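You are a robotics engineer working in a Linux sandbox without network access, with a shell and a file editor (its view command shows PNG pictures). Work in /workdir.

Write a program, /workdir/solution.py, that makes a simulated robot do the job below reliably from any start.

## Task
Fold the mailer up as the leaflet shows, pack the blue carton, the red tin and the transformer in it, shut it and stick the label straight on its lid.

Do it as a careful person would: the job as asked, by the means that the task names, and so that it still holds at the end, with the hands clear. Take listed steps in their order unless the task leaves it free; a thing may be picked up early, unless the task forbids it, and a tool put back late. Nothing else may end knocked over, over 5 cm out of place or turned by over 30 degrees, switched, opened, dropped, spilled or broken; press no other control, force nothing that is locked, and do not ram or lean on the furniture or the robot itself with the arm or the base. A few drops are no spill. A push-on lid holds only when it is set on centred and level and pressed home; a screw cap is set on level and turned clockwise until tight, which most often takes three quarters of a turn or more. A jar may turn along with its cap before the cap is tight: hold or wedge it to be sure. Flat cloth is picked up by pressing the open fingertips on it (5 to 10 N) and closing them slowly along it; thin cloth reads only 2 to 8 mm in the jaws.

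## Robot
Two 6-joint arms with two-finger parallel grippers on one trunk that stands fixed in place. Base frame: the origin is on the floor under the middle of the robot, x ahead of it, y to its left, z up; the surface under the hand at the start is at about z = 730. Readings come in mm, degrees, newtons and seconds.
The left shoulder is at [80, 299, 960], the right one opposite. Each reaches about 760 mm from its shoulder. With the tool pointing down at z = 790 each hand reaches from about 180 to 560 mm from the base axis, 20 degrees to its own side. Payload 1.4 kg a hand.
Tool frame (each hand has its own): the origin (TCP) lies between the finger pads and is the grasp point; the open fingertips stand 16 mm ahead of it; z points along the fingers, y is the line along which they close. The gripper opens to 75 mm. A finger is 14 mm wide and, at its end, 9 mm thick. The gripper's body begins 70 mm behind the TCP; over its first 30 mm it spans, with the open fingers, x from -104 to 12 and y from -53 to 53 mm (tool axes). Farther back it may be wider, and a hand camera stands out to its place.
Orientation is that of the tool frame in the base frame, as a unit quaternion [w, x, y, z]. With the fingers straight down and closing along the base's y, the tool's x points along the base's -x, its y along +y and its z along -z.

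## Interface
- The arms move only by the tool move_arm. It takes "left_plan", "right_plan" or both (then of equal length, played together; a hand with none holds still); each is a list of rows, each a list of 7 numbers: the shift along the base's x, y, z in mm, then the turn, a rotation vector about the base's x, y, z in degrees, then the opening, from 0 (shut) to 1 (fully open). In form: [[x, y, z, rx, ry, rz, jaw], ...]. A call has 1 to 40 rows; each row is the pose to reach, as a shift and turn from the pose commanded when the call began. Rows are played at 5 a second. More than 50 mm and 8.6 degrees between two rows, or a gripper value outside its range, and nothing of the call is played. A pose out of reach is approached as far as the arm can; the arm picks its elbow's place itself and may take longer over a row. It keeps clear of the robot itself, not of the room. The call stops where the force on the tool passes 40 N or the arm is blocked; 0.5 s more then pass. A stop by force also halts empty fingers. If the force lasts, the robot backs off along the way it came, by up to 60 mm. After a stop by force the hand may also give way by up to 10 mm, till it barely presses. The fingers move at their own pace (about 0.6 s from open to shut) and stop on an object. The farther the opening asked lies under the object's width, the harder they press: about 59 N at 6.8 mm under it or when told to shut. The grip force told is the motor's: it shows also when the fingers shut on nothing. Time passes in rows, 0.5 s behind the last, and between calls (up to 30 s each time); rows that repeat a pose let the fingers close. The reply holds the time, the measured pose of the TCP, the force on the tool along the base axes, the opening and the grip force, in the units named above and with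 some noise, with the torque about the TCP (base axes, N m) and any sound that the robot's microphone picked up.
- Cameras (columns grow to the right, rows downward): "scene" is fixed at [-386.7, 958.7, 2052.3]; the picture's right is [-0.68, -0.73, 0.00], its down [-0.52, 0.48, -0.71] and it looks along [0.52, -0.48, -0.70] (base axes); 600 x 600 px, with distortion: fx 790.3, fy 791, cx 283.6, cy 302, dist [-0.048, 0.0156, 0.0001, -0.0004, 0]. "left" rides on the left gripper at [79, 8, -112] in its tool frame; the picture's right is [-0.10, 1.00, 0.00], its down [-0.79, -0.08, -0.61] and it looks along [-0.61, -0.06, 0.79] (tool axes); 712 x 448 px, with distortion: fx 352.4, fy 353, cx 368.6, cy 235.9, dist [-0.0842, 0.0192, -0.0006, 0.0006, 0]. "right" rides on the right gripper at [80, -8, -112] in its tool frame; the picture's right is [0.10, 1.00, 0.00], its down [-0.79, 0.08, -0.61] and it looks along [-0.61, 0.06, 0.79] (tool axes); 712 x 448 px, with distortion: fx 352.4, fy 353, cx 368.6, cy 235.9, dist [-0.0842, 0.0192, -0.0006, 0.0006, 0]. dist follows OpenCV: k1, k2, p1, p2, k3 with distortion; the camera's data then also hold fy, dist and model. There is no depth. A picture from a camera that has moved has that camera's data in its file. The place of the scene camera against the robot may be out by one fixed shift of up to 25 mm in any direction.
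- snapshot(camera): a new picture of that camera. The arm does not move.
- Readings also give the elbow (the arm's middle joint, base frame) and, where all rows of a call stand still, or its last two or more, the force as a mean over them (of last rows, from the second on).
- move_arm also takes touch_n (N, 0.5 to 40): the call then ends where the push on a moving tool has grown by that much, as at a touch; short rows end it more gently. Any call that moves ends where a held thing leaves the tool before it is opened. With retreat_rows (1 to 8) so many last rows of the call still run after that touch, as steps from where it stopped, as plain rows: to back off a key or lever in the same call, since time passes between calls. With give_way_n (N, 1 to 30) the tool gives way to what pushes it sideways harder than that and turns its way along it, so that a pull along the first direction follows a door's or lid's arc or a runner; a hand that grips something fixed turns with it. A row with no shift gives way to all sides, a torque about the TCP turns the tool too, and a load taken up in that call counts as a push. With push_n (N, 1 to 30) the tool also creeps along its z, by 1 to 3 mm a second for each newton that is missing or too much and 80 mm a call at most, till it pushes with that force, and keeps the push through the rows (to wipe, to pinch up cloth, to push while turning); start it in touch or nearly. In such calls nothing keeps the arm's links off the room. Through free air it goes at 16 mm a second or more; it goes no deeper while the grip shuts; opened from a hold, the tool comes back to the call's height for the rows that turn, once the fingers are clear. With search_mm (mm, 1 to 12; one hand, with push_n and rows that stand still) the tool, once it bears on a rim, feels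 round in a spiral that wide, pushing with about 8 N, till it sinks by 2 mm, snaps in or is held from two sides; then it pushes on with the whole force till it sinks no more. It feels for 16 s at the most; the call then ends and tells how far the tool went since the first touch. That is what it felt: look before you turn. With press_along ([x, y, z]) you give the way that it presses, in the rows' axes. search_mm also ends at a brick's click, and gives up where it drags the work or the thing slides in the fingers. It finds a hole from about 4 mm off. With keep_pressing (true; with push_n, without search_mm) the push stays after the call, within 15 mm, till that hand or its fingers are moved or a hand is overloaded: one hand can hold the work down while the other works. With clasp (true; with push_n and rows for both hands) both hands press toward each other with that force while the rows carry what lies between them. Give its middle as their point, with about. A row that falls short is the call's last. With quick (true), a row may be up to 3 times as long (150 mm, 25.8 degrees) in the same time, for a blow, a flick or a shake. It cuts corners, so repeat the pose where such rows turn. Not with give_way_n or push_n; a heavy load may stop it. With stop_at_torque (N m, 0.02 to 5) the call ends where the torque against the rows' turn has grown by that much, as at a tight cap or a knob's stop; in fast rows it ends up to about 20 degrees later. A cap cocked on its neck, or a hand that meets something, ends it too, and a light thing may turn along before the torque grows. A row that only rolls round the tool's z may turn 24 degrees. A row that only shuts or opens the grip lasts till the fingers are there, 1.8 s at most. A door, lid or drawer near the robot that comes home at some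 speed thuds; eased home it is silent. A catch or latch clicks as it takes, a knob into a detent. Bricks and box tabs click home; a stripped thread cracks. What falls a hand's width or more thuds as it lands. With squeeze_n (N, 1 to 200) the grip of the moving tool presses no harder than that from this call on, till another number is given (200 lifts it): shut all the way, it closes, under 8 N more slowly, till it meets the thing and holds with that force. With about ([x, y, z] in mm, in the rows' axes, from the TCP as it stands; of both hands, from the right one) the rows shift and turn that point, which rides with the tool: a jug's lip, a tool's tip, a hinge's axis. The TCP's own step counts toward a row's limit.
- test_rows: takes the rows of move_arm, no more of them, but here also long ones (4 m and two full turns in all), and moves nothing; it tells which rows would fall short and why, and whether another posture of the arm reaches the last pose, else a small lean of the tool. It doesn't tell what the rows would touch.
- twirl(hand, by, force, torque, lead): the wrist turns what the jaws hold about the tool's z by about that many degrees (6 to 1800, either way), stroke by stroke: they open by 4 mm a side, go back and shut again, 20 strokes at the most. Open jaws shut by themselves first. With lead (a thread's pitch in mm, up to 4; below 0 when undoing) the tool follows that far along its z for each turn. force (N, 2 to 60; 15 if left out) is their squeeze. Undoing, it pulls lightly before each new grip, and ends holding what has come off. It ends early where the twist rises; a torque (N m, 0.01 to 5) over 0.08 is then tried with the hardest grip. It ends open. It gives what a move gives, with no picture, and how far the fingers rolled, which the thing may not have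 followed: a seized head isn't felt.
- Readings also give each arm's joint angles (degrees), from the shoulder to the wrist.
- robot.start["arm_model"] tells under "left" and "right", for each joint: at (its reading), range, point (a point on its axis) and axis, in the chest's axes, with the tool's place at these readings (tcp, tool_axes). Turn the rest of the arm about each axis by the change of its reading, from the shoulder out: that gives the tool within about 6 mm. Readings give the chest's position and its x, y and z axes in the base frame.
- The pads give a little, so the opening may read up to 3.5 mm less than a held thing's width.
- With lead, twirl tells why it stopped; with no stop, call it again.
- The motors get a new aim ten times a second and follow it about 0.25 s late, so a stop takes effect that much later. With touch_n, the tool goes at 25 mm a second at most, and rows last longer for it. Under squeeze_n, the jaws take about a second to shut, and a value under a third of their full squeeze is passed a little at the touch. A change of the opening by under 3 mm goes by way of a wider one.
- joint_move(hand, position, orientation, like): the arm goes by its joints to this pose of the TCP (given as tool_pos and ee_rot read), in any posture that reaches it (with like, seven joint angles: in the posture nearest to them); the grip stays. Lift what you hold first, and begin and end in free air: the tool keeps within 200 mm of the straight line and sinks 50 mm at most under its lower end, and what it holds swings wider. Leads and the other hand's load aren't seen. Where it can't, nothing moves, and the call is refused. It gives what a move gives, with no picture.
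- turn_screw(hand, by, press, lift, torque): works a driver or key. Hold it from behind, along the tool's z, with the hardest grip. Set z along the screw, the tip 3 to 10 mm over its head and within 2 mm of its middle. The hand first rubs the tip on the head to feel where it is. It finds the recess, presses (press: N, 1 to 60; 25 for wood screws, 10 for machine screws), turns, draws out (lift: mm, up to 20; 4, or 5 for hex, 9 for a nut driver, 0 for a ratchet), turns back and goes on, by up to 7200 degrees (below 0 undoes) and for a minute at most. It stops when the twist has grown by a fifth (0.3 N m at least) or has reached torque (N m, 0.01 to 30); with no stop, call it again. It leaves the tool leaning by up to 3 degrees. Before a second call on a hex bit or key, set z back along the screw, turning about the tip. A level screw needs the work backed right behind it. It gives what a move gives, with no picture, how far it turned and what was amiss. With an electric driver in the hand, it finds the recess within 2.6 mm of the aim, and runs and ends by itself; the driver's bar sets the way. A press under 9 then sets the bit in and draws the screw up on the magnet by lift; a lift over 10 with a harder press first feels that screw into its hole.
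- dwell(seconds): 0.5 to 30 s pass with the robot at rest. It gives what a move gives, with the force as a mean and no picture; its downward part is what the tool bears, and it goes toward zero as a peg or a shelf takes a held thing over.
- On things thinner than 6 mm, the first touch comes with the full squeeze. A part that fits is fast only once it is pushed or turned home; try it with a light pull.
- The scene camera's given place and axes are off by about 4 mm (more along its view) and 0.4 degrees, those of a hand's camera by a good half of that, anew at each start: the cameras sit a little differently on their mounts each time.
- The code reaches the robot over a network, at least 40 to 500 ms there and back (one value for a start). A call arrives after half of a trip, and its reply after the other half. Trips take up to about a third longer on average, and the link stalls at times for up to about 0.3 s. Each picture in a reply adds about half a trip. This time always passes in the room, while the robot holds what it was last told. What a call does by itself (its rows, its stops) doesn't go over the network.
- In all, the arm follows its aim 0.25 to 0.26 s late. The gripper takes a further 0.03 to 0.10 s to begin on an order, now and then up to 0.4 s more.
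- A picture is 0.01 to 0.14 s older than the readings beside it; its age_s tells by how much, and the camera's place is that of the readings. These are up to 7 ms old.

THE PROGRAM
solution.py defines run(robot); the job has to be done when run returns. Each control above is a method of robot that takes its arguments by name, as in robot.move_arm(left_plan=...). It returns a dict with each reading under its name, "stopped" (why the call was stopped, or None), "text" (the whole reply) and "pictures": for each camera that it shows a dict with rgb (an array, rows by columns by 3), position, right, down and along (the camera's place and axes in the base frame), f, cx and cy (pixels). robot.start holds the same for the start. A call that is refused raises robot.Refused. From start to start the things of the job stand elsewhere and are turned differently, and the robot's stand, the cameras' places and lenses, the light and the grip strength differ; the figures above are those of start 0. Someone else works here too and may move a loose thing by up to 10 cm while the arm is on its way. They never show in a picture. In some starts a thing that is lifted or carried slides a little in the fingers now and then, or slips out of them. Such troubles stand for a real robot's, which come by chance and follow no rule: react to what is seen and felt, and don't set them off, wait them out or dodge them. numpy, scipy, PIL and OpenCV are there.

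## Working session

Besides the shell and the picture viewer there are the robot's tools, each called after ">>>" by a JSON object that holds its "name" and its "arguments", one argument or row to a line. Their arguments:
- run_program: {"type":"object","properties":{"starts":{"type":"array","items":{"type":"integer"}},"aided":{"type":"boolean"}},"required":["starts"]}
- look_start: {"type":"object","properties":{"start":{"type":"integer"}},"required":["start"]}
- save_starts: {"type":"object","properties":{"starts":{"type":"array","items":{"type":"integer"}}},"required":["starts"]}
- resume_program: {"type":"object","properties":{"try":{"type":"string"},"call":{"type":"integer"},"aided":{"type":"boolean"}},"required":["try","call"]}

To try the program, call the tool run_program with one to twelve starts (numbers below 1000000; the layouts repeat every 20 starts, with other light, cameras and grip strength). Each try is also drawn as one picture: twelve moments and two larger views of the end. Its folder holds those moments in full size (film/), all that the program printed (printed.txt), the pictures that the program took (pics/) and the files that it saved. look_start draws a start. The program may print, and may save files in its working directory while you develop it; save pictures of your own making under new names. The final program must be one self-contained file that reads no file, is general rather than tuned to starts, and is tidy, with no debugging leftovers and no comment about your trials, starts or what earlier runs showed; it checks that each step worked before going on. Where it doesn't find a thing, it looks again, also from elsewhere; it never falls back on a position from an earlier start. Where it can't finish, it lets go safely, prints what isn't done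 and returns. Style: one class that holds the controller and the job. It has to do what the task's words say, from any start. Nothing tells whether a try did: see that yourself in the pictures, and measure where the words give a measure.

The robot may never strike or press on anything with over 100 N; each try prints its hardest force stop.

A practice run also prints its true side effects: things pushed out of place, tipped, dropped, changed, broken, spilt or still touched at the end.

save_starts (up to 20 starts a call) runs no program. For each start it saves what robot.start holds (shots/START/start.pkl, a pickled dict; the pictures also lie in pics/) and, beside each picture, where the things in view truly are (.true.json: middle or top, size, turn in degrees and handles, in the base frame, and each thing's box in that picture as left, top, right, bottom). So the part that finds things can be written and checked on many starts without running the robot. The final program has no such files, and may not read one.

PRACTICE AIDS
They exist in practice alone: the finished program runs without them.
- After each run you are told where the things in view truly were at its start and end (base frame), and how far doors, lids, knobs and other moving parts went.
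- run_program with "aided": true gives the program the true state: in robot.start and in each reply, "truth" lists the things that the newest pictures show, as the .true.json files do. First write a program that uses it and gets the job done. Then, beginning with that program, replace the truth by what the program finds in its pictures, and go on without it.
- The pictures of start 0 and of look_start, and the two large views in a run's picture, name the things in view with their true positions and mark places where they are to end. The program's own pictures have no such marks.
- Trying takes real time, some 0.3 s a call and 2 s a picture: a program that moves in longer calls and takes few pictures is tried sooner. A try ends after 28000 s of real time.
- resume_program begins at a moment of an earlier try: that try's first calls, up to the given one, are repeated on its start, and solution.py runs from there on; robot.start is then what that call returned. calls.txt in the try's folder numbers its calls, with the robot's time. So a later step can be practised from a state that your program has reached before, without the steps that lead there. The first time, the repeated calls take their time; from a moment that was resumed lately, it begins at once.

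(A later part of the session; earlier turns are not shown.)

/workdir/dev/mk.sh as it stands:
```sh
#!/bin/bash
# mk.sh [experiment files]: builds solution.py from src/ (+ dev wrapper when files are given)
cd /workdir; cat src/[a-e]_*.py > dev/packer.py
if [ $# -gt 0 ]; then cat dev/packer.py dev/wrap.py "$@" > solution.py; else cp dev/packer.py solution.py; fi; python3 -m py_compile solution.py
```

```bash
cd /workdir; cat dev/src_107/[a-e]_*.py > dev/packer.py; K=3:6 LIM="shelf=4,arm=6,board=3,joint=0" timeout 500 python3 dev/dry.py 8c28 0c20 2>&1 | tail -12 | cut -c1-200; dev/mk.sh;  K=3:6 LIM="shelf=4,arm=6,board=3,joint=0" timeout 500 python3 dev/dry.py 8c28 0c20 2>&1 | tail -12 | cut -c1-200; sed -n 80,120p dev/dry.py
```

```text
sim time 259
fold_ear:17 l arm cam/body 8c28:3
fold_ear:17 r arm body/fin+ 8c28:-2 | body/body 0c20:1
fold_ear:21 r arm body/fin+ 8c28:5
sim time 259
fold_ear:20 l arm cam/body 8c28:3
fold_ear:20 r arm body/fin+ 8c28:-2 | body/body 0c20:1
fold_ear:24 r arm body/fin+ 8c28:5
    for a,b in zip(S['left'],S['right']):
        D=np.linalg.norm(a[:,None,:3]-b[None,:,:3],axis=2)-a[:,None,3]-b[None,:,3]-10; i,j=np.unravel_index(D.argmin(),D.shape); v.append(D[i,j]); l.append(L[i]+'/'+L[j])
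    out['left']['arm']=out['right']['arm']=(v,l); bad={}
    for i,r in enumerate(rows):
        for h in r[1]:
            for k,(v,l) in out[h].items():
                if v[i]<lim[k]: bad[r[0],h[0],k]=min(bad.get((r[0],h[0],k),(99,'')),(v[i],str(l[i])))
    return bad
def one(a):
    exec(os.environ.get('SET',''),packer.__dict__)
    n,cal=a; d=Dry(n,cal); k0,k1=map(int,os.environ.get("K","0:99").split(':'))
    for k,(name,st) in enumerate(d.steps()[:k1]):
        if k0>=6 and k<k0:
            if k==5:
                d.box=np.array([max(352,d.home[0]),d.home[1]-7,1.5]); d.folds.update(front=86,back=86,**{h+e:v for h in HANDS for e,v in((' front ear',90),(' back ear',90),(' outer',89.5),(' top',88),(' inner',92))})
                d.both(lambda h:d.via(h,d.lookout(h).rot)+[d.lookout(h)])
            if k==7: d.folds.update({h+' wing':88 for h in HANDS})
            if k==8: d.folds['flap']=68
            if k==9: d.folds.update(front=84.5, back=91.3, lid=90, flap=89)
            continue
        if k==k0: d.rows=[]; d.t=0
        try: st()
        except Packer.Failed as e: print(n,name,e,flush=True)
    if d.notes: print(n,'; '.join(d.notes),flush=True)
    lim={**LIM,**eval('dict(%s)'%os.environ.get('LIM',''))}
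    return '%d'%n+('' if cal==n else 'c%s'%cal),d.t,audit(d,lim,os.environ.get('BY','nom'))
if __name__=='__main__':
    from multiprocessing import Pool
    jobs=[tuple(map(int,a.split('c'))) if 'c' in a else (int(a),int(a) if int(a) in CAL else None) for a in sys.argv[1:]]
    res=Pool(2).map(one,jobs); allb={}
    for n,t,bad in res:
        for k,v in bad.items(): allb.setdefault(k,{}).setdefault(v[1],[]).append('%s:%.0f'%(n,v[0]))
    print('sim time %.0f'%res[0][1])
    for k,v in sorted(allb.items()): print(*k,' | '.join(l+' '+' '.join(x) for l,x in v.items()))
```

>>> {"name": "run_program", "arguments": {
  "starts": [40,41,42,43,44,45,46,47,48,49,50,51],
  "aided": false
}}

```text
start 40: the program ran to its end; ended at 537 s after 245 calls; force stops 0; side effects: none; picture: runs/108_start40/film.png
truly, at the start (base frame, mm): mailer middle [377.0, 174.0, 742.0], turned -91.0 degrees; blue carton middle [608.0, 436.0, 752.0], turned -58.0 degrees; mailer inside top [381.0, 174.0, 744.0], turned -91.0 degrees; red tin middle [494.0, 436.0, 751.0], turned -180.0 degrees; transformer middle [636.0, 305.0, 752.0], turned -98.0 degrees; label middle [542.0, -103.0, 816.0], turned -91.0 degrees; mailer right front ear middle [289.0, 59.0, 742.0], turned to -0.0 degrees (shut 90.0, open 0.0); mailer right wall top middle [375.0, 19.0, 742.0], turned to -0.0 degrees (shut 90.0, open 0.0); mailer right outer wall middle [376.0, 51.0, 742.0], turned to 0.0 degrees (shut 90.0, open 0.0); mailer right inner wall middle [375.0, -13.0, 742.0], turned to -0.0 degrees (shut 90.0, open 0.0); cable reeler supply drum middle [120.0, 780.0, 1030.0], turned to 0.0 degrees (shut 0.0, open 360.0); mailer front wall middle [290.0, 175.0, 742.0], turned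 to 0.0 degrees (shut 90.0, open 0.0); mailer right back ear middle [463.0, 57.0, 742.0], turned to 0.0 degrees (shut 90.0, open 0.0); packing board middle [447.0, 173.0, 735.0], turned -91.0 degrees; mailer back wall middle [465.0, 173.0, 742.0], turned to -0.0 degrees (shut 90.0, open 0.0); mailer left front ear middle [292.0, 291.0, 742.0], turned to -0.0 degrees (shut 90.0, open 0.0)
truly, at the end (base frame, mm): mailer middle [383.0, 170.0, 742.0], turned -90.0 degrees; blue carton middle [609.0, 436.0, 752.0], turned -58.0 degrees; mailer inside top [387.0, 170.0, 744.0], turned -90.0 degrees; red tin middle [494.0, 436.0, 751.0], turned -180.0 degrees; transformer middle [636.0, 305.0, 752.0], turned -98.0 degrees; label middle [542.0, -103.0, 816.0], turned -91.0 degrees; mailer left lid wing middle [447.0, 273.0, 859.0], turned to -1.1 degrees (shut 90.0, open 0.0); mailer left wall top middle [382.0, 260.0, 800.0], turned to 93.2 degrees (shut 90.0, open 0.0); mailer tuck flap middle [450.0, 170.0, 940.0], turned to -0.0 degrees (shut 90.0, open 0.0); mailer left outer wall middle [382.0, 263.0, 772.0], turned to 89.5 degrees (shut 90.0, open 0.0); mailer left inner wall middle [382.0, 256.0, 772.0], turned to 86.1 degrees (shut 90.0, open 0.0); mailer left back ear middle [416.0, 260.0, 771.0], turned to 89.5 degrees (shut 90.0, open 0.0); mailer lid middle [446.0, 170.0, 858.0], turned to -0.6 degrees (shut 90.0, open 0.0); mailer front wall middle [322.0, 170.0, 771.0], turned to 86.1 degrees (shut 90.0, open 0.0); mailer back wall middle [443.0, 170.0, 772.0], turned to 87.9 degrees (shut 90.0, open 0.0); mailer right wall top middle [383.0, 80.0, 801.0], turned to 87.4 degrees (shut 90.0, open 0.0)
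truly, parts that move: mailer right front ear turns from 90 (shut) to 0 (open) degrees: -0 at the start, -14.7 to 160.9 on the way, 89.5 at the end; mailer right wall top turns from 90 (shut) to 0 (open) degrees: -0 at the start, -0 to 98.9 on the way, 87.4 at the end; mailer right outer wall turns from 90 (shut) to 0 (open) degrees: 0 at the start, 0 to 90.5 on the way, 89.5 at the end; mailer right inner wall turns from 90 (shut) to 0 (open) degrees: -0 at the start, -0 to 111.6 on the way, 91.9 at the end; cable reeler supply drum turns from 0 (shut) to 360 (open) degrees: 0 at the start, 0 to 0 on the way, 0 at the end; mailer front wall turns from 90 (shut) to 0 (open) degrees: 0 at the start, 0 to 143.3 on the way, 86.1 at the end; mailer right back ear turns from 90 (shut) to 0 (open) degrees: 0 at the start, -0.9 to 157.2 on the way, 89.5 at the end; mailer back wall turns from 90 (shut) to 0 (open) degrees: -0 at the start, -0 to 134.8 on the way, 87.9 at the end
Stopped: the tabs of the left wall did not click. Not done: the left wall, packing the goods, the lid's wings, the tuck flap, shutting the lid, the label.

start 41: the program ran to its end; ended at 1058 s after 469 calls; force stops 0; side effects: none; picture: runs/108_start41/film.png
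truly, at the start (base frame, mm): mailer middle [322.0, 124.0, 742.0], turned -91.0 degrees; blue carton middle [523.0, 427.0, 752.0], turned 141.0 degrees; mailer inside top [326.0, 124.0, 744.0], turned -91.0 degrees; red tin middle [412.0, 457.0, 751.0], turned -7.0 degrees; transformer middle [421.0, 387.0, 752.0], turned 139.0 degrees; label middle [486.0, -153.0, 816.0], turned -91.0 degrees; mailer right front ear middle [234.0, 9.0, 742.0], turned to -0.0 degrees (shut 90.0, open 0.0); mailer right outer wall middle [320.0, 1.0, 742.0], turned to 0.0 degrees (shut 90.0, open 0.0); mailer right wall top middle [320.0, -31.0, 742.0], turned to -0.0 degrees (shut 90.0, open 0.0); mailer right inner wall middle [319.0, -63.0, 742.0], turned to -0.0 degrees (shut 90.0, open 0.0); mailer front wall middle [234.0, 125.0, 742.0], turned to 0.0 degrees (shut 90.0, open 0.0); mailer right back ear middle [407.0, 7.0, 742.0], turned to 0.0 degrees (shut 90.0, open 0.0); packing board middle [392.0, 123.0, 735.0], turned -91.0 degrees; mailer back wall middle [410.0, 123.0, 742.0], turned to -0.0 degrees (shut 90.0, open 0.0); mailer left inner wall middle [324.0, 310.0, 742.0], turned to -0.0 degrees (shut 90.0, open 0.0); mailer left front ear middle [237.0, 241.0, 742.0], turned to -0.0 degrees (shut 90.0, open 0.0)
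truly, at the end (base frame, mm): mailer middle [361.0, 115.0, 742.0], turned -88.0 degrees; label middle [359.0, 101.0, 800.0], turned -89.0 degrees; mailer left wall top middle [359.0, 206.0, 800.0], turned to 92.9 degrees (shut 90.0, open 0.0); mailer left front ear middle [323.0, 204.0, 772.0], turned to 89.5 degrees (shut 90.0, open 0.0); mailer left outer wall middle [359.0, 209.0, 772.0], turned to 89.5 degrees (shut 90.0, open 0.0); mailer left lid wing middle [359.0, 198.0, 777.0], turned to 88.9 degrees (shut 90.0, open 0.0); mailer lid middle [361.0, 115.0, 798.0], turned to 91.0 degrees (shut 90.0, open 0.0); mailer front wall middle [300.0, 114.0, 771.0], turned to 85.3 degrees (shut 90.0, open 0.0); mailer tuck flap middle [305.0, 114.0, 770.0], turned to 88.5 degrees (shut 90.0, open 0.0); mailer back wall middle [419.0, 117.0, 772.0], turned to 91.3 degrees (shut 90.0, open 0.0); label feeder middle [524.0, -154.0, 778.0], turned -91.0 degrees; packing board middle [392.0, 123.0, 735.0], turned -91.0 degrees; mailer right wall top middle [364.0, 25.0, 801.0], turned to 89.9 degrees (shut 90.0, open 0.0); mailer right front ear middle [329.0, 24.0, 772.0], turned to 89.5 degrees (shut 90.0, open 0.0); mailer right lid wing middle [363.0, 34.0, 777.0], turned to 90.8 degrees (shut 90.0, open 0.0); mailer right outer wall middle [364.0, 22.0, 772.0], turned to 89.5 degrees (shut 90.0, open 0.0)
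truly, parts that move: mailer right front ear turns from 90 (shut) to 0 (open) degrees: -0 at the start, -13.1 to 165.8 on the way, 89.5 at the end; mailer right outer wall turns from 90 (shut) to 0 (open) degrees: 0 at the start, 0 to 90.6 on the way, 89.5 at the end; mailer right wall top turns from 90 (shut) to 0 (open) degrees: -0 at the start, -0 to 98 on the way, 89.9 at the end; mailer right inner wall turns from 90 (shut) to 0 (open) degrees: -0 at the start, -0 to 111.8 on the way, 89.4 at the end; mailer front wall turns from 90 (shut) to 0 (open) degrees: 0 at the start, 0 to 142.6 on the way, 85.3 at the end; mailer right back ear turns from 90 (shut) to 0 (open) degrees: 0 at the start, -1 to 154.7 on the way, 89.5 at the end; mailer back wall turns from 90 (shut) to 0 (open) degrees: -0 at the start, -0 to 134.9 on the way, 91.3 at the end; mailer left inner wall turns from 90 (shut) to 0 (open) degrees: -0 at the start, -0 to 101.7 on the way, 86.4 at the end
The mailer is folded, packed, shut and labelled.

start 42: the program ran to its end; ended at 732 s after 376 calls; force stops 0; side effects: none; picture: runs/108_start42/film.png
truly, at the start (base frame, mm): mailer middle [324.0, 65.0, 742.0], turned -90.0 degrees; blue carton middle [536.0, 388.0, 752.0], turned 103.0 degrees; mailer inside top [328.0, 65.0, 744.0], turned -90.0 degrees; red tin middle [633.0, 372.0, 746.0], turned 26.0 degrees; transformer middle [583.0, 181.0, 752.0], turned -119.0 degrees; label middle [492.0, -210.0, 816.0], turned -90.0 degrees; mailer right front ear middle [237.0, -51.0, 742.0], turned to -0.0 degrees (shut 90.0, open 0.0); mailer left inner wall middle [324.0, 252.0, 742.0], turned to -0.0 degrees (shut 90.0, open 0.0); mailer right outer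 wall middle [324.0, -58.0, 742.0], turned to 0.0 degrees (shut 90.0, open 0.0); mailer right wall top middle [324.0, -90.0, 742.0], turned to -0.0 degrees (shut 90.0, open 0.0); mailer left wall top middle [324.0, 220.0, 742.0], turned to -0.0 degrees (shut 90.0, open 0.0); mailer right inner wall middle [324.0, -122.0, 742.0], turned to -0.0 degrees (shut 90.0, open 0.0); mailer left outer wall middle [324.0, 187.0, 742.0], turned to 0.0 degrees (shut 90.0, open 0.0); mailer front wall middle [236.0, 65.0, 742.0], turned to 0.0 degrees (shut 90.0, open 0.0); mailer left back ear middle [411.0, 181.0, 742.0], turned to 0.0 degrees (shut 90.0, open 0.0); mailer right back ear middle [411.0, -51.0, 742.0], turned to 0.0 degrees (shut 90.0, open 0.0)
truly, at the end (base frame, mm): mailer middle [356.0, 49.0, 742.0], turned -81.0 degrees; blue carton middle [373.0, 90.0, 755.0], turned 16.0 degrees; mailer inside top [360.0, 50.0, 744.0], turned -81.0 degrees; red tin middle [383.0, 18.0, 754.0], turned 29.0 degrees; transformer middle [338.0, 18.0, 755.0], turned -84.0 degrees; label middle [492.0, -210.0, 816.0], turned -90.0 degrees; mailer left lid wing middle [410.0, 162.0, 859.0], turned to 1.2 degrees (shut 90.0, open 0.0); mailer left wall top middle [343.0, 139.0, 800.0], turned to 92.9 degrees (shut 90.0, open 0.0); mailer left outer wall middle [342.0, 142.0, 772.0], turned to 89.5 degrees (shut 90.0, open 0.0); mailer left inner wall middle [343.0, 135.0, 772.0], turned to 86.4 degrees (shut 90.0, open 0.0); mailer right lid wing middle [424.0, -38.0, 861.0], turned to 47.6 degrees (shut 90.0, open 0.0); mailer left back ear middle [377.0, 144.0, 772.0], turned to 89.5 degrees (shut 90.0, open 0.0); mailer right wall top middle [370.0, -40.0, 801.0], turned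 to 86.2 degrees (shut 90.0, open 0.0); mailer right front ear middle [335.0, -45.0, 772.0], turned to 89.5 degrees (shut 90.0, open 0.0); mailer tuck flap middle [436.0, 61.0, 939.0], turned to -0.0 degrees (shut 90.0, open 0.0); mailer right outer wall middle [370.0, -43.0, 772.0], turned to 89.5 degrees (shut 90.0, open 0.0)
truly, parts that move: mailer right front ear turns from 90 (shut) to 0 (open) degrees: -0 at the start, -17 to 162.8 on the way, 89.5 at the end; mailer left inner wall turns from 90 (shut) to 0 (open) degrees: -0 at the start, -0 to 107.8 on the way, 86.4 at the end; mailer right outer wall turns from 90 (shut) to 0 (open) degrees: 0 at the start, 0 to 90.5 on the way, 89.5 at the end; mailer right wall top turns from 90 (shut) to 0 (open) degrees: -0 at the start, -0 to 98.4 on the way, 86.2 at the end; mailer left wall top turns from 90 (shut) to 0 (open) degrees: -0 at the start, -0 to 97.8 on the way, 92.9 at the end; mailer right inner wall turns from 90 (shut) to 0 (open) degrees: -0 at the start, -0 to 106 on the way, 93 at the end; mailer left outer wall turns from 90 (shut) to 0 (open) degrees: 0 at the start, -1 to 90.6 on the way, 89.5 at the end; mailer front wall turns from 90 (shut) to 0 (open) degrees: 0 at the start, 0 to 144.1 on the way, 86.1 at the end
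Stopped: a wing of the lid was missed. Not done: the lid's wings, the tuck flap, shutting the lid, the label.

start 43: the program ran to its end; ended at 913 s after 456 calls; force stops 0; side effects: none; picture: runs/108_start43/film.png
truly, at the start (base frame, mm): mailer middle [422.0, 55.0, 742.0], turned -89.0 degrees; blue carton middle [658.0, 344.0, 752.0], turned -112.0 degrees; mailer inside top [426.0, 55.0, 744.0], turned -89.0 degrees; red tin middle [689.0, 246.0, 751.0], turned 155.0 degrees; transformer middle [471.0, 356.0, 752.0], turned 133.0 degrees; label middle [595.0, -217.0, 816.0], turned -89.0 degrees; mailer right front ear middle [337.0, -63.0, 742.0], turned to -0.0 degrees (shut 90.0, open 0.0); mailer left front ear middle [333.0, 169.0, 742.0], turned to -0.0 degrees (shut 90.0, open 0.0); mailer right outer wall middle [424.0, -68.0, 742.0], turned to 0.0 degrees (shut 90.0, open 0.0); mailer left inner wall middle [419.0, 241.0, 742.0], turned to -0.0 degrees (shut 90.0, open 0.0); mailer right wall top middle [425.0, -100.0, 742.0], turned to -0.0 degrees (shut 90.0, open 0.0); mailer left wall top middle [419.0, 209.0, 742.0], turned to -0.0 degrees (shut 90.0, open 0.0); mailer right inner wall middle [425.0, -132.0, 742.0], turned to -0.0 degrees (shut 90.0, open 0.0); mailer left outer wall middle [420.0, 177.0, 742.0], turned to 0.0 degrees (shut 90.0, open 0.0); mailer front wall middle [334.0, 53.0, 742.0], turned to 0.0 degrees (shut 90.0, open 0.0); mailer right back ear middle [511.0, -60.0, 742.0], turned to 0.0 degrees (shut 90.0, open 0.0)
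truly, at the end (base frame, mm): mailer middle [430.0, 52.0, 742.0], turned -88.0 degrees; label middle [429.0, 34.0, 800.0], turned -89.0 degrees; mailer left wall top middle [427.0, 143.0, 800.0], turned to 92.6 degrees (shut 90.0, open 0.0); mailer left front ear middle [392.0, 141.0, 772.0], turned to 89.5 degrees (shut 90.0, open 0.0); cable reeler supply drum middle [170.0, 680.0, 1030.0], turned to 0.0 degrees (shut 0.0, open 360.0); mailer left outer wall middle [427.0, 146.0, 772.0], turned to 89.5 degrees (shut 90.0, open 0.0); mailer left lid wing middle [427.0, 134.0, 777.0], turned to 91.0 degrees (shut 90.0, open 0.0); mailer left inner wall middle [427.0, 139.0, 772.0], turned to 86.7 degrees (shut 90.0, open 0.0); mailer right wall top middle [433.0, -38.0, 800.0], turned to 93.9 degrees (shut 90.0, open 0.0); mailer right front ear middle [398.0, -39.0, 772.0], turned to 89.5 degrees (shut 90.0, open 0.0); mailer right outer wall middle [433.0, -41.0, 772.0], turned to 89.5 degrees (shut 90.0, open 0.0); mailer right lid wing middle [433.0, -30.0, 777.0], turned to 88.9 degrees (shut 90.0, open 0.0); mailer right inner wall middle [433.0, -34.0, 772.0], turned to 85.4 degrees (shut 90.0, open 0.0); mailer front wall middle [369.0, 50.0, 771.0], turned to 86.1 degrees (shut 90.0, open 0.0); mailer tuck flap middle [374.0, 51.0, 770.0], turned to 88.5 degrees (shut 90.0, open 0.0); mailer lid middle [430.0, 52.0, 798.0], turned to 91.0 degrees (shut 90.0, open 0.0)
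truly, parts that move: mailer right front ear turns from 90 (shut) to 0 (open) degrees: -0 at the start, -12.6 to 163.5 on the way, 89.5 at the end; mailer left front ear turns from 90 (shut) to 0 (open) degrees: -0 at the start, -12.6 to 163 on the way, 89.5 at the end; mailer right outer wall turns from 90 (shut) to 0 (open) degrees: 0 at the start, 0 to 90.5 on the way, 89.5 at the end; mailer left inner wall turns from 90 (shut) to 0 (open) degrees: -0 at the start, -0 to 102.4 on the way, 86.7 at the end; mailer right wall top turns from 90 (shut) to 0 (open) degrees: -0 at the start, -0 to 98.7 on the way, 93.9 at the end; mailer left wall top turns from 90 (shut) to 0 (open) degrees: -0 at the start, -0 to 95 on the way, 92.6 at the end; mailer right inner wall turns from 90 (shut) to 0 (open) degrees: -0 at the start, -0 to 108.2 on the way, 85.4 at the end; mailer left outer wall turns from 90 (shut) to 0 (open) degrees: 0 at the start, -0.4 to 90.6 on the way, 89.5 at the end
The mailer is folded, packed, shut and labelled.

start 44: the program ran to its end; ended at 930 s after 458 calls; force stops 0; side effects: none; picture: runs/108_start44/film.png
truly, at the start (base frame, mm): mailer middle [374.0, 165.0, 742.0], turned -90.0 degrees; blue carton middle [579.0, 379.0, 752.0], turned 161.0 degrees; mailer inside top [378.0, 165.0, 744.0], turned -90.0 degrees; red tin middle [667.0, 456.0, 749.0], turned 16.0 degrees; transformer middle [441.0, 494.0, 752.0], turned 135.0 degrees; label middle [542.0, -110.0, 816.0], turned -90.0 degrees; mailer right front ear middle [287.0, 49.0, 742.0], turned to -0.0 degrees (shut 90.0, open 0.0); mailer left front ear middle [287.0, 281.0, 742.0], turned to -0.0 degrees (shut 90.0, open 0.0); mailer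 right wall top middle [374.0, 10.0, 742.0], turned to -0.0 degrees (shut 90.0, open 0.0); mailer right outer wall middle [374.0, 42.0, 742.0], turned to 0.0 degrees (shut 90.0, open 0.0); mailer right inner wall middle [374.0, -22.0, 742.0], turned to -0.0 degrees (shut 90.0, open 0.0); mailer left outer wall middle [374.0, 287.0, 742.0], turned to 0.0 degrees (shut 90.0, open 0.0); mailer left wall top middle [374.0, 320.0, 742.0], turned to -0.0 degrees (shut 90.0, open 0.0); mailer left inner wall middle [374.0, 352.0, 742.0], turned to -0.0 degrees (shut 90.0, open 0.0); mailer front wall middle [286.0, 165.0, 742.0], turned to 0.0 degrees (shut 90.0, open 0.0); mailer right back ear middle [461.0, 49.0, 742.0], turned to 0.0 degrees (shut 90.0, open 0.0)
truly, at the end (base frame, mm): mailer middle [383.0, 159.0, 742.0], turned -84.0 degrees; label middle [385.0, 137.0, 800.0], turned -83.0 degrees; mailer left wall top middle [373.0, 249.0, 800.0], turned to 92.5 degrees (shut 90.0, open 0.0); mailer left outer wall middle [372.0, 252.0, 772.0], turned to 89.5 degrees (shut 90.0, open 0.0); mailer left lid wing middle [374.0, 241.0, 777.0], turned to 89.3 degrees (shut 90.0, open 0.0); mailer lid middle [383.0, 159.0, 798.0], turned to 91.1 degrees (shut 90.0, open 0.0); mailer front wall middle [322.0, 153.0, 771.0], turned to 86.2 degrees (shut 90.0, open 0.0); mailer tuck flap middle [327.0, 153.0, 770.0], turned to 88.4 degrees (shut 90.0, open 0.0); mailer back wall middle [441.0, 166.0, 772.0], turned to 91.2 degrees (shut 90.0, open 0.0); packing board middle [444.0, 165.0, 735.0], turned -90.0 degrees; mailer right wall top middle [393.0, 70.0, 801.0], turned to 88.5 degrees (shut 90.0, open 0.0); mailer right lid wing middle [392.0, 78.0, 777.0], turned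 to 88.9 degrees (shut 90.0, open 0.0); mailer right front ear middle [358.0, 66.0, 772.0], turned to 89.5 degrees (shut 90.0, open 0.0); mailer right inner wall middle [392.0, 74.0, 772.0], turned to 90.8 degrees (shut 90.0, open 0.0); mailer right outer wall middle [393.0, 66.0, 772.0], turned to 89.5 degrees (shut 90.0, open 0.0); label feeder middle [580.0, -110.0, 778.0], turned -90.0 degrees
truly, parts that move: mailer right front ear turns from 90 (shut) to 0 (open) degrees: -0 at the start, -17.5 to 158.3 on the way, 89.5 at the end; mailer left front ear turns from 90 (shut) to 0 (open) degrees: -0 at the start, -17.5 to 165.5 on the way, 89.5 at the end; mailer right wall top turns from 90 (shut) to 0 (open) degrees: -0 at the start, -0 to 99 on the way, 88.5 at the end; mailer right outer wall turns from 90 (shut) to 0 (open) degrees: 0 at the start, 0 to 90.5 on the way, 89.5 at the end; mailer right inner wall turns from 90 (shut) to 0 (open) degrees: -0 at the start, -0 to 111.6 on the way, 90.8 at the end; mailer left outer wall turns from 90 (shut) to 0 (open) degrees: 0 at the start, -1.2 to 90.5 on the way, 89.5 at the end; mailer left wall top turns from 90 (shut) to 0 (open) degrees: -0 at the start, -0 to 98.3 on the way, 92.5 at the end; mailer left inner wall turns from 90 (shut) to 0 (open) degrees: -0 at the start, -0 to 109.2 on the way, 86.8 at the end
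The mailer is folded, packed, shut and labelled.

start 45: the program ran to its end; ended at 899 s after 456 calls; force stops 0; side effects: none; picture: runs/108_start45/film.png
truly, at the start (base frame, mm): mailer middle [324.0, 165.0, 742.0], turned -90.0 degrees; blue carton middle [616.0, 507.0, 751.0], turned 129.0 degrees; mailer inside top [328.0, 165.0, 744.0], turned -90.0 degrees; red tin middle [530.0, 402.0, 751.0], turned -77.0 degrees; transformer middle [606.0, 383.0, 752.0], turned -91.0 degrees; label middle [492.0, -110.0, 816.0], turned -90.0 degrees; mailer right wall top middle [324.0, 10.0, 742.0], turned to -0.0 degrees (shut 90.0, open 0.0); mailer right front ear middle [237.0, 49.0, 742.0], turned to -0.0 degrees (shut 90.0, open 0.0); mailer right outer wall middle [324.0, 42.0, 742.0], turned to 0.0 degrees (shut 90.0, open 0.0); mailer left inner wall middle [324.0, 352.0, 742.0], turned to -0.0 degrees (shut 90.0, open 0.0); mailer right inner wall middle [324.0, -22.0, 742.0], turned to -0.0 degrees (shut 90.0, open 0.0); mailer left wall top middle [324.0, 320.0, 742.0], turned to -0.0 degrees (shut 90.0, open 0.0); mailer left outer wall middle [324.0, 287.0, 742.0], turned to 0.0 degrees (shut 90.0, open 0.0); mailer left front ear middle [237.0, 281.0, 742.0], turned to -0.0 degrees (shut 90.0, open 0.0); mailer right back ear middle [411.0, 49.0, 742.0], turned to 0.0 degrees (shut 90.0, open 0.0); mailer left back ear middle [411.0, 281.0, 742.0], turned to 0.0 degrees (shut 90.0, open 0.0)
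truly, at the end (base frame, mm): mailer middle [376.0, 168.0, 742.0], turned -88.0 degrees; label middle [376.0, 146.0, 800.0], turned -88.0 degrees; mailer left wall top middle [373.0, 258.0, 800.0], turned to 92.1 degrees (shut 90.0, open 0.0); mailer left front ear middle [337.0, 256.0, 772.0], turned to 89.5 degrees (shut 90.0, open 0.0); mailer left outer wall middle [372.0, 261.0, 772.0], turned to 89.5 degrees (shut 90.0, open 0.0); mailer left lid wing middle [373.0, 249.0, 777.0], turned to 91.1 degrees (shut 90.0, open 0.0); mailer left inner wall middle [373.0, 254.0, 772.0], turned to 87.2 degrees (shut 90.0, open 0.0); mailer lid middle [376.0, 168.0, 798.0], turned to 91.0 degrees (shut 90.0, open 0.0); mailer front wall middle [314.0, 165.0, 771.0], turned to 85.0 degrees (shut 90.0, open 0.0); mailer tuck flap middle [319.0, 166.0, 770.0], turned to 88.5 degrees (shut 90.0, open 0.0); mailer back wall middle [434.0, 170.0, 772.0], turned to 91.3 degrees (shut 90.0, open 0.0); packing board middle [394.0, 165.0, 735.0], turned -90.0 degrees; mailer right wall top middle [379.0, 77.0, 801.0], turned to 86.0 degrees (shut 90.0, open 0.0); mailer right lid wing middle [379.0, 85.0, 777.0], turned to 89.0 degrees (shut 90.0, open 0.0); mailer right front ear middle [344.0, 76.0, 772.0], turned to 89.5 degrees (shut 90.0, open 0.0); mailer right inner wall middle [379.0, 81.0, 772.0], turned to 93.2 degrees (shut 90.0, open 0.0)
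truly, parts that move: mailer right wall top turns from 90 (shut) to 0 (open) degrees: -0 at the start, -0 to 94.9 on the way, 86 at the end; mailer right front ear turns from 90 (shut) to 0 (open) degrees: -0 at the start, -10.5 to 161.4 on the way, 89.5 at the end; mailer right outer wall turns from 90 (shut) to 0 (open) degrees: 0 at the start, 0 to 90.5 on the way, 89.5 at the end; mailer left inner wall turns from 90 (shut) to 0 (open) degrees: -0 at the start, -0 to 100.8 on the way, 87.2 at the end; mailer right inner wall turns from 90 (shut) to 0 (open) degrees: -0 at the start, -0 to 112.1 on the way, 93.2 at the end; mailer left wall top turns from 90 (shut) to 0 (open) degrees: -0 at the start, -0 to 93.7 on the way, 92.1 at the end; mailer left outer wall turns from 90 (shut) to 0 (open) degrees: 0 at the start, -1 to 90.5 on the way, 89.5 at the end; mailer left front ear turns from 90 (shut) to 0 (open) degrees: -0 at the start, -10.5 to 164.4 on the way, 89.5 at the end
The mailer is folded, packed, shut and labelled.

start 46: the program ran to its end; ended at 983 s after 462 calls; force stops 0; side effects: none; picture: runs/108_start46/film.png
truly, at the start (base frame, mm): mailer middle [316.0, 60.0, 742.0], turned -90.0 degrees; blue carton middle [512.0, 385.0, 752.0], turned -6.0 degrees; mailer inside top [320.0, 60.0, 744.0], turned -90.0 degrees; red tin middle [590.0, 329.0, 751.0], turned -90.0 degrees; transformer middle [587.0, 255.0, 752.0], turned -58.0 degrees; label middle [486.0, -214.0, 816.0], turned -90.0 degrees; mailer right front ear middle [230.0, -56.0, 742.0], turned to -0.0 degrees (shut 90.0, open 0.0); mailer right outer wall middle [317.0, -62.0, 742.0], turned to 0.0 degrees (shut 90.0, open 0.0); mailer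 front wall middle [228.0, 60.0, 742.0], turned to 0.0 degrees (shut 90.0, open 0.0); mailer right wall top middle [317.0, -94.0, 742.0], turned to -0.0 degrees (shut 90.0, open 0.0); mailer right inner wall middle [317.0, -126.0, 742.0], turned to -0.0 degrees (shut 90.0, open 0.0); mailer right back ear middle [403.0, -55.0, 742.0], turned to 0.0 degrees (shut 90.0, open 0.0); packing board middle [386.0, 61.0, 735.0], turned -90.0 degrees; mailer back wall middle [404.0, 61.0, 742.0], turned to -0.0 degrees (shut 90.0, open 0.0); mailer left front ear middle [229.0, 176.0, 742.0], turned to -0.0 degrees (shut 90.0, open 0.0); mailer left inner wall middle [315.0, 247.0, 742.0], turned to 0.0 degrees (shut 90.0, open 0.0)
truly, at the end (base frame, mm): mailer middle [349.0, 55.0, 742.0], turned -89.0 degrees; label middle [346.0, 39.0, 800.0], turned -90.0 degrees; mailer left wall top middle [347.0, 146.0, 800.0], turned to 92.0 degrees (shut 90.0, open 0.0); mailer left front ear middle [312.0, 145.0, 772.0], turned to 89.5 degrees (shut 90.0, open 0.0); mailer left outer wall middle [347.0, 149.0, 772.0], turned to 89.5 degrees (shut 90.0, open 0.0); mailer left lid wing middle [347.0, 138.0, 777.0], turned to 89.2 degrees (shut 90.0, open 0.0); mailer left inner wall middle [347.0, 142.0, 772.0], turned to 87.3 degrees (shut 90.0, open 0.0); mailer right wall top middle [351.0, -35.0, 801.0], turned to 89.7 degrees (shut 90.0, open 0.0); mailer right front ear middle [316.0, -35.0, 772.0], turned to 89.5 degrees (shut 90.0, open 0.0); label feeder middle [524.0, -213.0, 778.0], turned -90.0 degrees; mailer right outer wall middle [351.0, -38.0, 772.0], turned to 89.5 degrees (shut 90.0, open 0.0); mailer right inner wall middle [350.0, -31.0, 772.0], turned to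 89.6 degrees (shut 90.0, open 0.0); mailer right lid wing middle [350.0, -26.0, 777.0], turned to 90.2 degrees (shut 90.0, open 0.0); mailer lid middle [349.0, 55.0, 798.0], turned to 91.0 degrees (shut 90.0, open 0.0); mailer front wall middle [288.0, 54.0, 771.0], turned to 85.9 degrees (shut 90.0, open 0.0); mailer tuck flap middle [292.0, 54.0, 770.0], turned to 88.5 degrees (shut 90.0, open 0.0)
truly, parts that move: mailer right front ear turns from 90 (shut) to 0 (open) degrees: -0 at the start, -13.9 to 161.5 on the way, 89.5 at the end; mailer right outer wall turns from 90 (shut) to 0 (open) degrees: 0 at the start, 0 to 90.5 on the way, 89.5 at the end; mailer front wall turns from 90 (shut) to 0 (open) degrees: 0 at the start, 0 to 142.9 on the way, 85.9 at the end; mailer right wall top turns from 90 (shut) to 0 (open) degrees: -0 at the start, -0 to 97.6 on the way, 89.7 at the end; mailer right inner wall turns from 90 (shut) to 0 (open) degrees: -0 at the start, -0 to 105.7 on the way, 89.6 at the end; mailer right back ear turns from 90 (shut) to 0 (open) degrees: 0 at the start, -0.2 to 159.6 on the way, 89.5 at the end; mailer back wall turns from 90 (shut) to 0 (open) degrees: -0 at the start, -0 to 133.6 on the way, 91.3 at the end; mailer left front ear turns from 90 (shut) to 0 (open) degrees: -0 at the start, -13.9 to 164.5 on the way, 89.5 at the end
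The mailer is folded, packed, shut and labelled.

start 47: the program ran to its end; ended at 954 s after 492 calls; force stops 0; side effects: none; picture: runs/108_start47/film.png
truly, at the start (base frame, mm): mailer middle [325.0, 71.0, 742.0], turned -90.0 degrees; blue carton middle [372.0, 384.0, 752.0], turned 138.0 degrees; mailer inside top [329.0, 71.0, 744.0], turned -90.0 degrees; red tin middle [474.0, 295.0, 751.0], turned -3.0 degrees; transformer middle [623.0, 374.0, 748.0], turned 20.0 degrees; label middle [494.0, -203.0, 816.0], turned -90.0 degrees; mailer left inner wall middle [325.0, 258.0, 742.0], turned to -0.0 degrees (shut 90.0, open 0.0); mailer right front ear middle [239.0, -45.0, 742.0], turned to -0.0 degrees (shut 90.0, open 0.0); mailer left wall top middle [325.0, 226.0, 742.0], turned to -0.0 degrees (shut 90.0, open 0.0); mailer right outer wall middle [325.0, -51.0, 742.0], turned to 0.0 degrees (shut 90.0, open 0.0); mailer right wall top middle [325.0, -84.0, 742.0], turned to -0.0 degrees (shut 90.0, open 0.0); mailer left outer wall middle [325.0, 194.0, 742.0], turned to 0.0 degrees (shut 90.0, open 0.0); mailer right inner wall middle [325.0, -115.0, 742.0], turned to -0.0 degrees (shut 90.0, open 0.0); mailer left front ear middle [238.0, 187.0, 742.0], turned to -0.0 degrees (shut 90.0, open 0.0); mailer front wall middle [237.0, 71.0, 742.0], turned to 0.0 degrees (shut 90.0, open 0.0); mailer right back ear middle [412.0, -45.0, 742.0], turned to 0.0 degrees (shut 90.0, open 0.0)
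truly, at the end (base frame, mm): mailer middle [376.0, 62.0, 742.0], turned -86.0 degrees; label middle [374.0, 46.0, 800.0], turned -87.0 degrees; mailer left wall top middle [369.0, 152.0, 800.0], turned to 92.3 degrees (shut 90.0, open 0.0); mailer left outer wall middle [369.0, 155.0, 772.0], turned to 89.5 degrees (shut 90.0, open 0.0); mailer left lid wing middle [370.0, 144.0, 777.0], turned to 89.7 degrees (shut 90.0, open 0.0); mailer left inner wall middle [369.0, 148.0, 772.0], turned to 87.0 degrees (shut 90.0, open 0.0); label feeder middle [532.0, -203.0, 778.0], turned -90.0 degrees; mailer right wall top middle [382.0, -28.0, 801.0], turned to 89.7 degrees (shut 90.0, open 0.0); mailer right front ear middle [348.0, -31.0, 772.0], turned to 89.5 degrees (shut 90.0, open 0.0); mailer right outer wall middle [383.0, -32.0, 772.0], turned to 89.5 degrees (shut 90.0, open 0.0); mailer right inner wall middle [382.0, -24.0, 772.0], turned to 89.6 degrees (shut 90.0, open 0.0); mailer right lid wing middle [382.0, -20.0, 777.0], turned to 89.7 degrees (shut 90.0, open 0.0); mailer lid middle [376.0, 62.0, 798.0], turned to 91.0 degrees (shut 90.0, open 0.0); mailer front wall middle [315.0, 57.0, 771.0], turned to 86.1 degrees (shut 90.0, open 0.0); mailer tuck flap middle [319.0, 58.0, 770.0], turned to 88.5 degrees (shut 90.0, open 0.0); cable reeler crank middle [506.0, 680.0, 1042.0], turned to 0.0 degrees (shut 0.0, open 360.0)
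truly, parts that move: mailer left inner wall turns from 90 (shut) to 0 (open) degrees: -0 at the start, -0 to 107.2 on the way, 87 at the end; mailer right front ear turns from 90 (shut) to 0 (open) degrees: -0 at the start, -11.9 to 162.9 on the way, 89.5 at the end; mailer left wall top turns from 90 (shut) to 0 (open) degrees: -0 at the start, -0 to 98.2 on the way, 92.3 at the end; mailer right outer wall turns from 90 (shut) to 0 (open) degrees: 0 at the start, 0 to 90.5 on the way, 89.5 at the end; mailer right wall top turns from 90 (shut) to 0 (open) degrees: -0 at the start, -0 to 98.6 on the way, 89.7 at the end; mailer left outer wall turns from 90 (shut) to 0 (open) degrees: 0 at the start, -0.3 to 90.5 on the way, 89.5 at the end; mailer right inner wall turns from 90 (shut) to 0 (open) degrees: -0 at the start, -0 to 111 on the way, 89.6 at the end; mailer left front ear turns from 90 (shut) to 0 (open) degrees: -0 at the start, -11.9 to 165.7 on the way, 89.5 at the end
The mailer is folded, packed, shut and labelled.

start 48: the program ran to its end; ended at 907 s after 461 calls; force stops 0; side effects: none; picture: runs/108_start48/film.png
truly, at the start (base frame, mm): mailer middle [324.0, 65.0, 742.0], turned -90.0 degrees; blue carton middle [412.0, 354.0, 752.0], turned 91.0 degrees; mailer inside top [328.0, 65.0, 744.0], turned -90.0 degrees; red tin middle [593.0, 236.0, 751.0], turned 111.0 degrees; transformer middle [483.0, 258.0, 752.0], turned -102.0 degrees; label middle [492.0, -210.0, 816.0], turned -90.0 degrees; mailer right front ear middle [237.0, -51.0, 742.0], turned to -0.0 degrees (shut 90.0, open 0.0); mailer right outer wall middle [324.0, -58.0, 742.0], turned to 0.0 degrees (shut 90.0, open 0.0); mailer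 right wall top middle [324.0, -90.0, 742.0], turned to -0.0 degrees (shut 90.0, open 0.0); mailer right inner wall middle [324.0, -122.0, 742.0], turned to -0.0 degrees (shut 90.0, open 0.0); mailer front wall middle [236.0, 65.0, 742.0], turned to 0.0 degrees (shut 90.0, open 0.0); mailer right back ear middle [411.0, -51.0, 742.0], turned to 0.0 degrees (shut 90.0, open 0.0); packing board middle [394.0, 65.0, 735.0], turned -90.0 degrees; mailer back wall middle [412.0, 65.0, 742.0], turned to -0.0 degrees (shut 90.0, open 0.0); mailer left inner wall middle [324.0, 252.0, 742.0], turned to -0.0 degrees (shut 90.0, open 0.0); mailer left wall top middle [324.0, 220.0, 742.0], turned to -0.0 degrees (shut 90.0, open 0.0)
truly, at the end (base frame, mm): mailer middle [367.0, 57.0, 742.0], turned -88.0 degrees; label middle [365.0, 41.0, 800.0], turned -89.0 degrees; mailer left wall top middle [364.0, 147.0, 800.0], turned to 93.2 degrees (shut 90.0, open 0.0); mailer left outer wall middle [364.0, 150.0, 772.0], turned to 89.5 degrees (shut 90.0, open 0.0); mailer left lid wing middle [364.0, 139.0, 777.0], turned to 88.9 degrees (shut 90.0, open 0.0); mailer left inner wall middle [364.0, 143.0, 772.0], turned to 86.1 degrees (shut 90.0, open 0.0); mailer right wall top middle [371.0, -34.0, 800.0], turned to 93.9 degrees (shut 90.0, open 0.0); label feeder middle [530.0, -210.0, 778.0], turned -90.0 degrees; mailer right front ear middle [336.0, -35.0, 772.0], turned to 89.5 degrees (shut 90.0, open 0.0); mailer right outer wall middle [371.0, -37.0, 772.0], turned to 89.5 degrees (shut 90.0, open 0.0); mailer right lid wing middle [371.0, -25.0, 777.0], turned to 90.1 degrees (shut 90.0, open 0.0); mailer right inner wall middle [371.0, -30.0, 772.0], turned to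 85.4 degrees (shut 90.0, open 0.0); mailer lid middle [368.0, 57.0, 798.0], turned to 91.0 degrees (shut 90.0, open 0.0); cable reeler supply drum middle [70.0, 680.0, 1030.0], turned to 0.0 degrees (shut 0.0, open 360.0); mailer front wall middle [307.0, 54.0, 771.0], turned to 86.2 degrees (shut 90.0, open 0.0); mailer tuck flap middle [311.0, 54.0, 770.0], turned to 88.5 degrees (shut 90.0, open 0.0)
truly, parts that move: mailer right front ear turns from 90 (shut) to 0 (open) degrees: -0 at the start, -16.5 to 164.9 on the way, 89.5 at the end; mailer right outer wall turns from 90 (shut) to 0 (open) degrees: 0 at the start, 0 to 90.5 on the way, 89.5 at the end; mailer right wall top turns from 90 (shut) to 0 (open) degrees: -0 at the start, -0.1 to 98.2 on the way, 93.9 at the end; mailer right inner wall turns from 90 (shut) to 0 (open) degrees: -0 at the start, -0 to 100.2 on the way, 85.4 at the end; mailer front wall turns from 90 (shut) to 0 (open) degrees: 0 at the start, 0 to 143.8 on the way, 86.2 at the end; mailer right back ear turns from 90 (shut) to 0 (open) degrees: 0 at the start, -0.8 to 159.9 on the way, 89.5 at the end; mailer back wall turns from 90 (shut) to 0 (open) degrees: -0 at the start, -0 to 134.7 on the way, 91.3 at the end; mailer left inner wall turns from 90 (shut) to 0 (open) degrees: -0 at the start, -0 to 100.7 on the way, 86.1 at the end
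The mailer is folded, packed, shut and labelled.

start 49: the program ran to its end; ended at 937 s after 462 calls; force stops 0; side effects: none; picture: runs/108_start49/film.png
truly, at the start (base frame, mm): mailer middle [324.0, 65.0, 742.0], turned -90.0 degrees; blue carton middle [545.0, 303.0, 752.0], turned 91.0 degrees; mailer inside top [328.0, 65.0, 744.0], turned -90.0 degrees; red tin middle [370.0, 329.0, 751.0], turned -144.0 degrees; transformer middle [545.0, 369.0, 752.0], turned 177.0 degrees; label middle [492.0, -210.0, 816.0], turned -90.0 degrees; mailer right front ear middle [237.0, -51.0, 742.0], turned to -0.0 degrees (shut 90.0, open 0.0); mailer right outer wall middle [324.0, -58.0, 742.0], turned to 0.0 degrees (shut 90.0, open 0.0); mailer front wall middle [236.0, 65.0, 742.0], turned to 0.0 degrees (shut 90.0, open 0.0); mailer right wall top middle [324.0, -90.0, 742.0], turned to -0.0 degrees (shut 90.0, open 0.0); mailer right inner wall middle [324.0, -122.0, 742.0], turned to -0.0 degrees (shut 90.0, open 0.0); mailer right back ear middle [411.0, -51.0, 742.0], turned to 0.0 degrees (shut 90.0, open 0.0); packing board middle [394.0, 65.0, 735.0], turned -90.0 degrees; mailer back wall middle [412.0, 65.0, 742.0], turned to -0.0 degrees (shut 90.0, open 0.0); mailer left inner wall middle [324.0, 252.0, 742.0], turned to -0.0 degrees (shut 90.0, open 0.0); mailer left wall top middle [324.0, 220.0, 742.0], turned to -0.0 degrees (shut 90.0, open 0.0)
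truly, at the end (base frame, mm): mailer middle [356.0, 56.0, 742.0], turned -86.0 degrees; label middle [356.0, 41.0, 800.0], turned -86.0 degrees; mailer left wall top middle [349.0, 146.0, 800.0], turned to 92.6 degrees (shut 90.0, open 0.0); mailer left outer wall middle [349.0, 149.0, 772.0], turned to 89.5 degrees (shut 90.0, open 0.0); mailer left lid wing middle [350.0, 138.0, 777.0], turned to 89.1 degrees (shut 90.0, open 0.0); mailer left inner wall middle [349.0, 142.0, 772.0], turned to 86.7 degrees (shut 90.0, open 0.0); mailer right wall top middle [363.0, -34.0, 800.0], turned to 92.4 degrees (shut 90.0, open 0.0); mailer right front ear middle [328.0, -37.0, 772.0], turned to 89.5 degrees (shut 90.0, open 0.0); label feeder middle [530.0, -210.0, 778.0], turned -90.0 degrees; mailer right outer wall middle [363.0, -37.0, 772.0], turned to 89.5 degrees (shut 90.0, open 0.0); mailer right inner wall middle [363.0, -30.0, 772.0], turned to 86.9 degrees (shut 90.0, open 0.0); mailer right lid wing middle [362.0, -26.0, 777.0], turned to 90.1 degrees (shut 90.0, open 0.0); mailer lid middle [356.0, 56.0, 798.0], turned to 91.0 degrees (shut 90.0, open 0.0); cable reeler supply drum middle [70.0, 680.0, 1030.0], turned to 0.0 degrees (shut 0.0, open 360.0); mailer front wall middle [295.0, 51.0, 771.0], turned to 86.1 degrees (shut 90.0, open 0.0); mailer tuck flap middle [300.0, 52.0, 770.0], turned to 88.5 degrees (shut 90.0, open 0.0)
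truly, parts that move: mailer right front ear turns from 90 (shut) to 0 (open) degrees: -0 at the start, -14.2 to 164.8 on the way, 89.5 at the end; mailer right outer wall turns from 90 (shut) to 0 (open) degrees: 0 at the start, 0 to 90.5 on the way, 89.5 at the end; mailer front wall turns from 90 (shut) to 0 (open) degrees: 0 at the start, 0 to 143.1 on the way, 86.1 at the end; mailer right wall top turns from 90 (shut) to 0 (open) degrees: -0 at the start, -0 to 98.1 on the way, 92.4 at the end; mailer right inner wall turns from 90 (shut) to 0 (open) degrees: -0 at the start, -0 to 100.4 on the way, 86.9 at the end; mailer right back ear turns from 90 (shut) to 0 (open) degrees: 0 at the start, -0.4 to 160.7 on the way, 89.5 at the end; mailer back wall turns from 90 (shut) to 0 (open) degrees: -0 at the start, -0 to 134.4 on the way, 91.3 at the end; mailer left inner wall turns from 90 (shut) to 0 (open) degrees: -0 at the start, -0 to 100.7 on the way, 86.7 at the end
The mailer is folded, packed, shut and labelled.

start 50: the program ran to its end; ended at 1002 s after 489 calls; force stops 0; side effects: none; picture: runs/108_start50/film.png
truly, at the start (base frame, mm): mailer middle [329.0, 58.0, 742.0], turned -90.0 degrees; blue carton middle [560.0, 401.0, 752.0], turned 21.0 degrees; mailer inside top [333.0, 58.0, 744.0], turned -90.0 degrees; red tin middle [416.0, 337.0, 751.0], turned -86.0 degrees; transformer middle [592.0, 174.0, 752.0], turned 8.0 degrees; label middle [496.0, -217.0, 816.0], turned -90.0 degrees; mailer right front ear middle [241.0, -58.0, 742.0], turned to -0.0 degrees (shut 90.0, open 0.0); mailer right outer wall middle [328.0, -64.0, 742.0], turned to 0.0 degrees (shut 90.0, open 0.0); mailer right wall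 top middle [328.0, -97.0, 742.0], turned to -0.0 degrees (shut 90.0, open 0.0); mailer right inner wall middle [328.0, -129.0, 742.0], turned to -0.0 degrees (shut 90.0, open 0.0); mailer front wall middle [241.0, 58.0, 742.0], turned to 0.0 degrees (shut 90.0, open 0.0); mailer right back ear middle [415.0, -58.0, 742.0], turned to 0.0 degrees (shut 90.0, open 0.0); packing board middle [399.0, 58.0, 735.0], turned -90.0 degrees; mailer back wall middle [417.0, 58.0, 742.0], turned to -0.0 degrees (shut 90.0, open 0.0); mailer left inner wall middle [329.0, 245.0, 742.0], turned to -0.0 degrees (shut 90.0, open 0.0); mailer left wall top middle [329.0, 213.0, 742.0], turned to -0.0 degrees (shut 90.0, open 0.0)
truly, at the end (base frame, mm): mailer middle [366.0, 50.0, 742.0], turned -84.0 degrees; label middle [363.0, 34.0, 800.0], turned -86.0 degrees; mailer left wall top middle [356.0, 139.0, 800.0], turned to 92.7 degrees (shut 90.0, open 0.0); mailer left front ear middle [322.0, 136.0, 772.0], turned to 89.5 degrees (shut 90.0, open 0.0); mailer left outer wall middle [356.0, 143.0, 772.0], turned to 89.5 degrees (shut 90.0, open 0.0); mailer left lid wing middle [357.0, 132.0, 777.0], turned to 89.1 degrees (shut 90.0, open 0.0); mailer left inner wall middle [357.0, 136.0, 772.0], turned to 86.6 degrees (shut 90.0, open 0.0); mailer right wall top middle [375.0, -40.0, 800.0], turned to 90.8 degrees (shut 90.0, open 0.0); mailer right front ear middle [340.0, -43.0, 772.0], turned to 89.5 degrees (shut 90.0, open 0.0); label feeder middle [534.0, -217.0, 778.0], turned -90.0 degrees; mailer right outer wall middle [375.0, -43.0, 772.0], turned to 89.5 degrees (shut 90.0, open 0.0); mailer right lid wing middle [374.0, -32.0, 777.0], turned to 88.9 degrees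 (shut 90.0, open 0.0); mailer right inner wall middle [374.0, -36.0, 772.0], turned to 88.5 degrees (shut 90.0, open 0.0); mailer lid middle [366.0, 50.0, 798.0], turned to 91.0 degrees (shut 90.0, open 0.0); cable reeler supply drum middle [70.0, 680.0, 1030.0], turned to 0.0 degrees (shut 0.0, open 360.0); mailer front wall middle [305.0, 44.0, 771.0], turned to 86.0 degrees (shut 90.0, open 0.0)
truly, parts that move: mailer right front ear turns from 90 (shut) to 0 (open) degrees: -0 at the start, -16 to 161 on the way, 89.5 at the end; mailer right outer wall turns from 90 (shut) to 0 (open) degrees: 0 at the start, 0 to 90.5 on the way, 89.5 at the end; mailer right wall top turns from 90 (shut) to 0 (open) degrees: -0 at the start, -0 to 98.5 on the way, 90.8 at the end; mailer right inner wall turns from 90 (shut) to 0 (open) degrees: -0 at the start, -0 to 105.2 on the way, 88.5 at the end; mailer front wall turns from 90 (shut) to 0 (open) degrees: 0 at the start, 0 to 143.7 on the way, 86 at the end; mailer right back ear turns from 90 (shut) to 0 (open) degrees: 0 at the start, -0.5 to 161.6 on the way, 89.5 at the end; mailer back wall turns from 90 (shut) to 0 (open) degrees: -0 at the start, -0 to 134.4 on the way, 91.3 at the end; mailer left inner wall turns from 90 (shut) to 0 (open) degrees: -0 at the start, -0 to 105.4 on the way, 86.6 at the end
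The mailer is folded, packed, shut and labelled.

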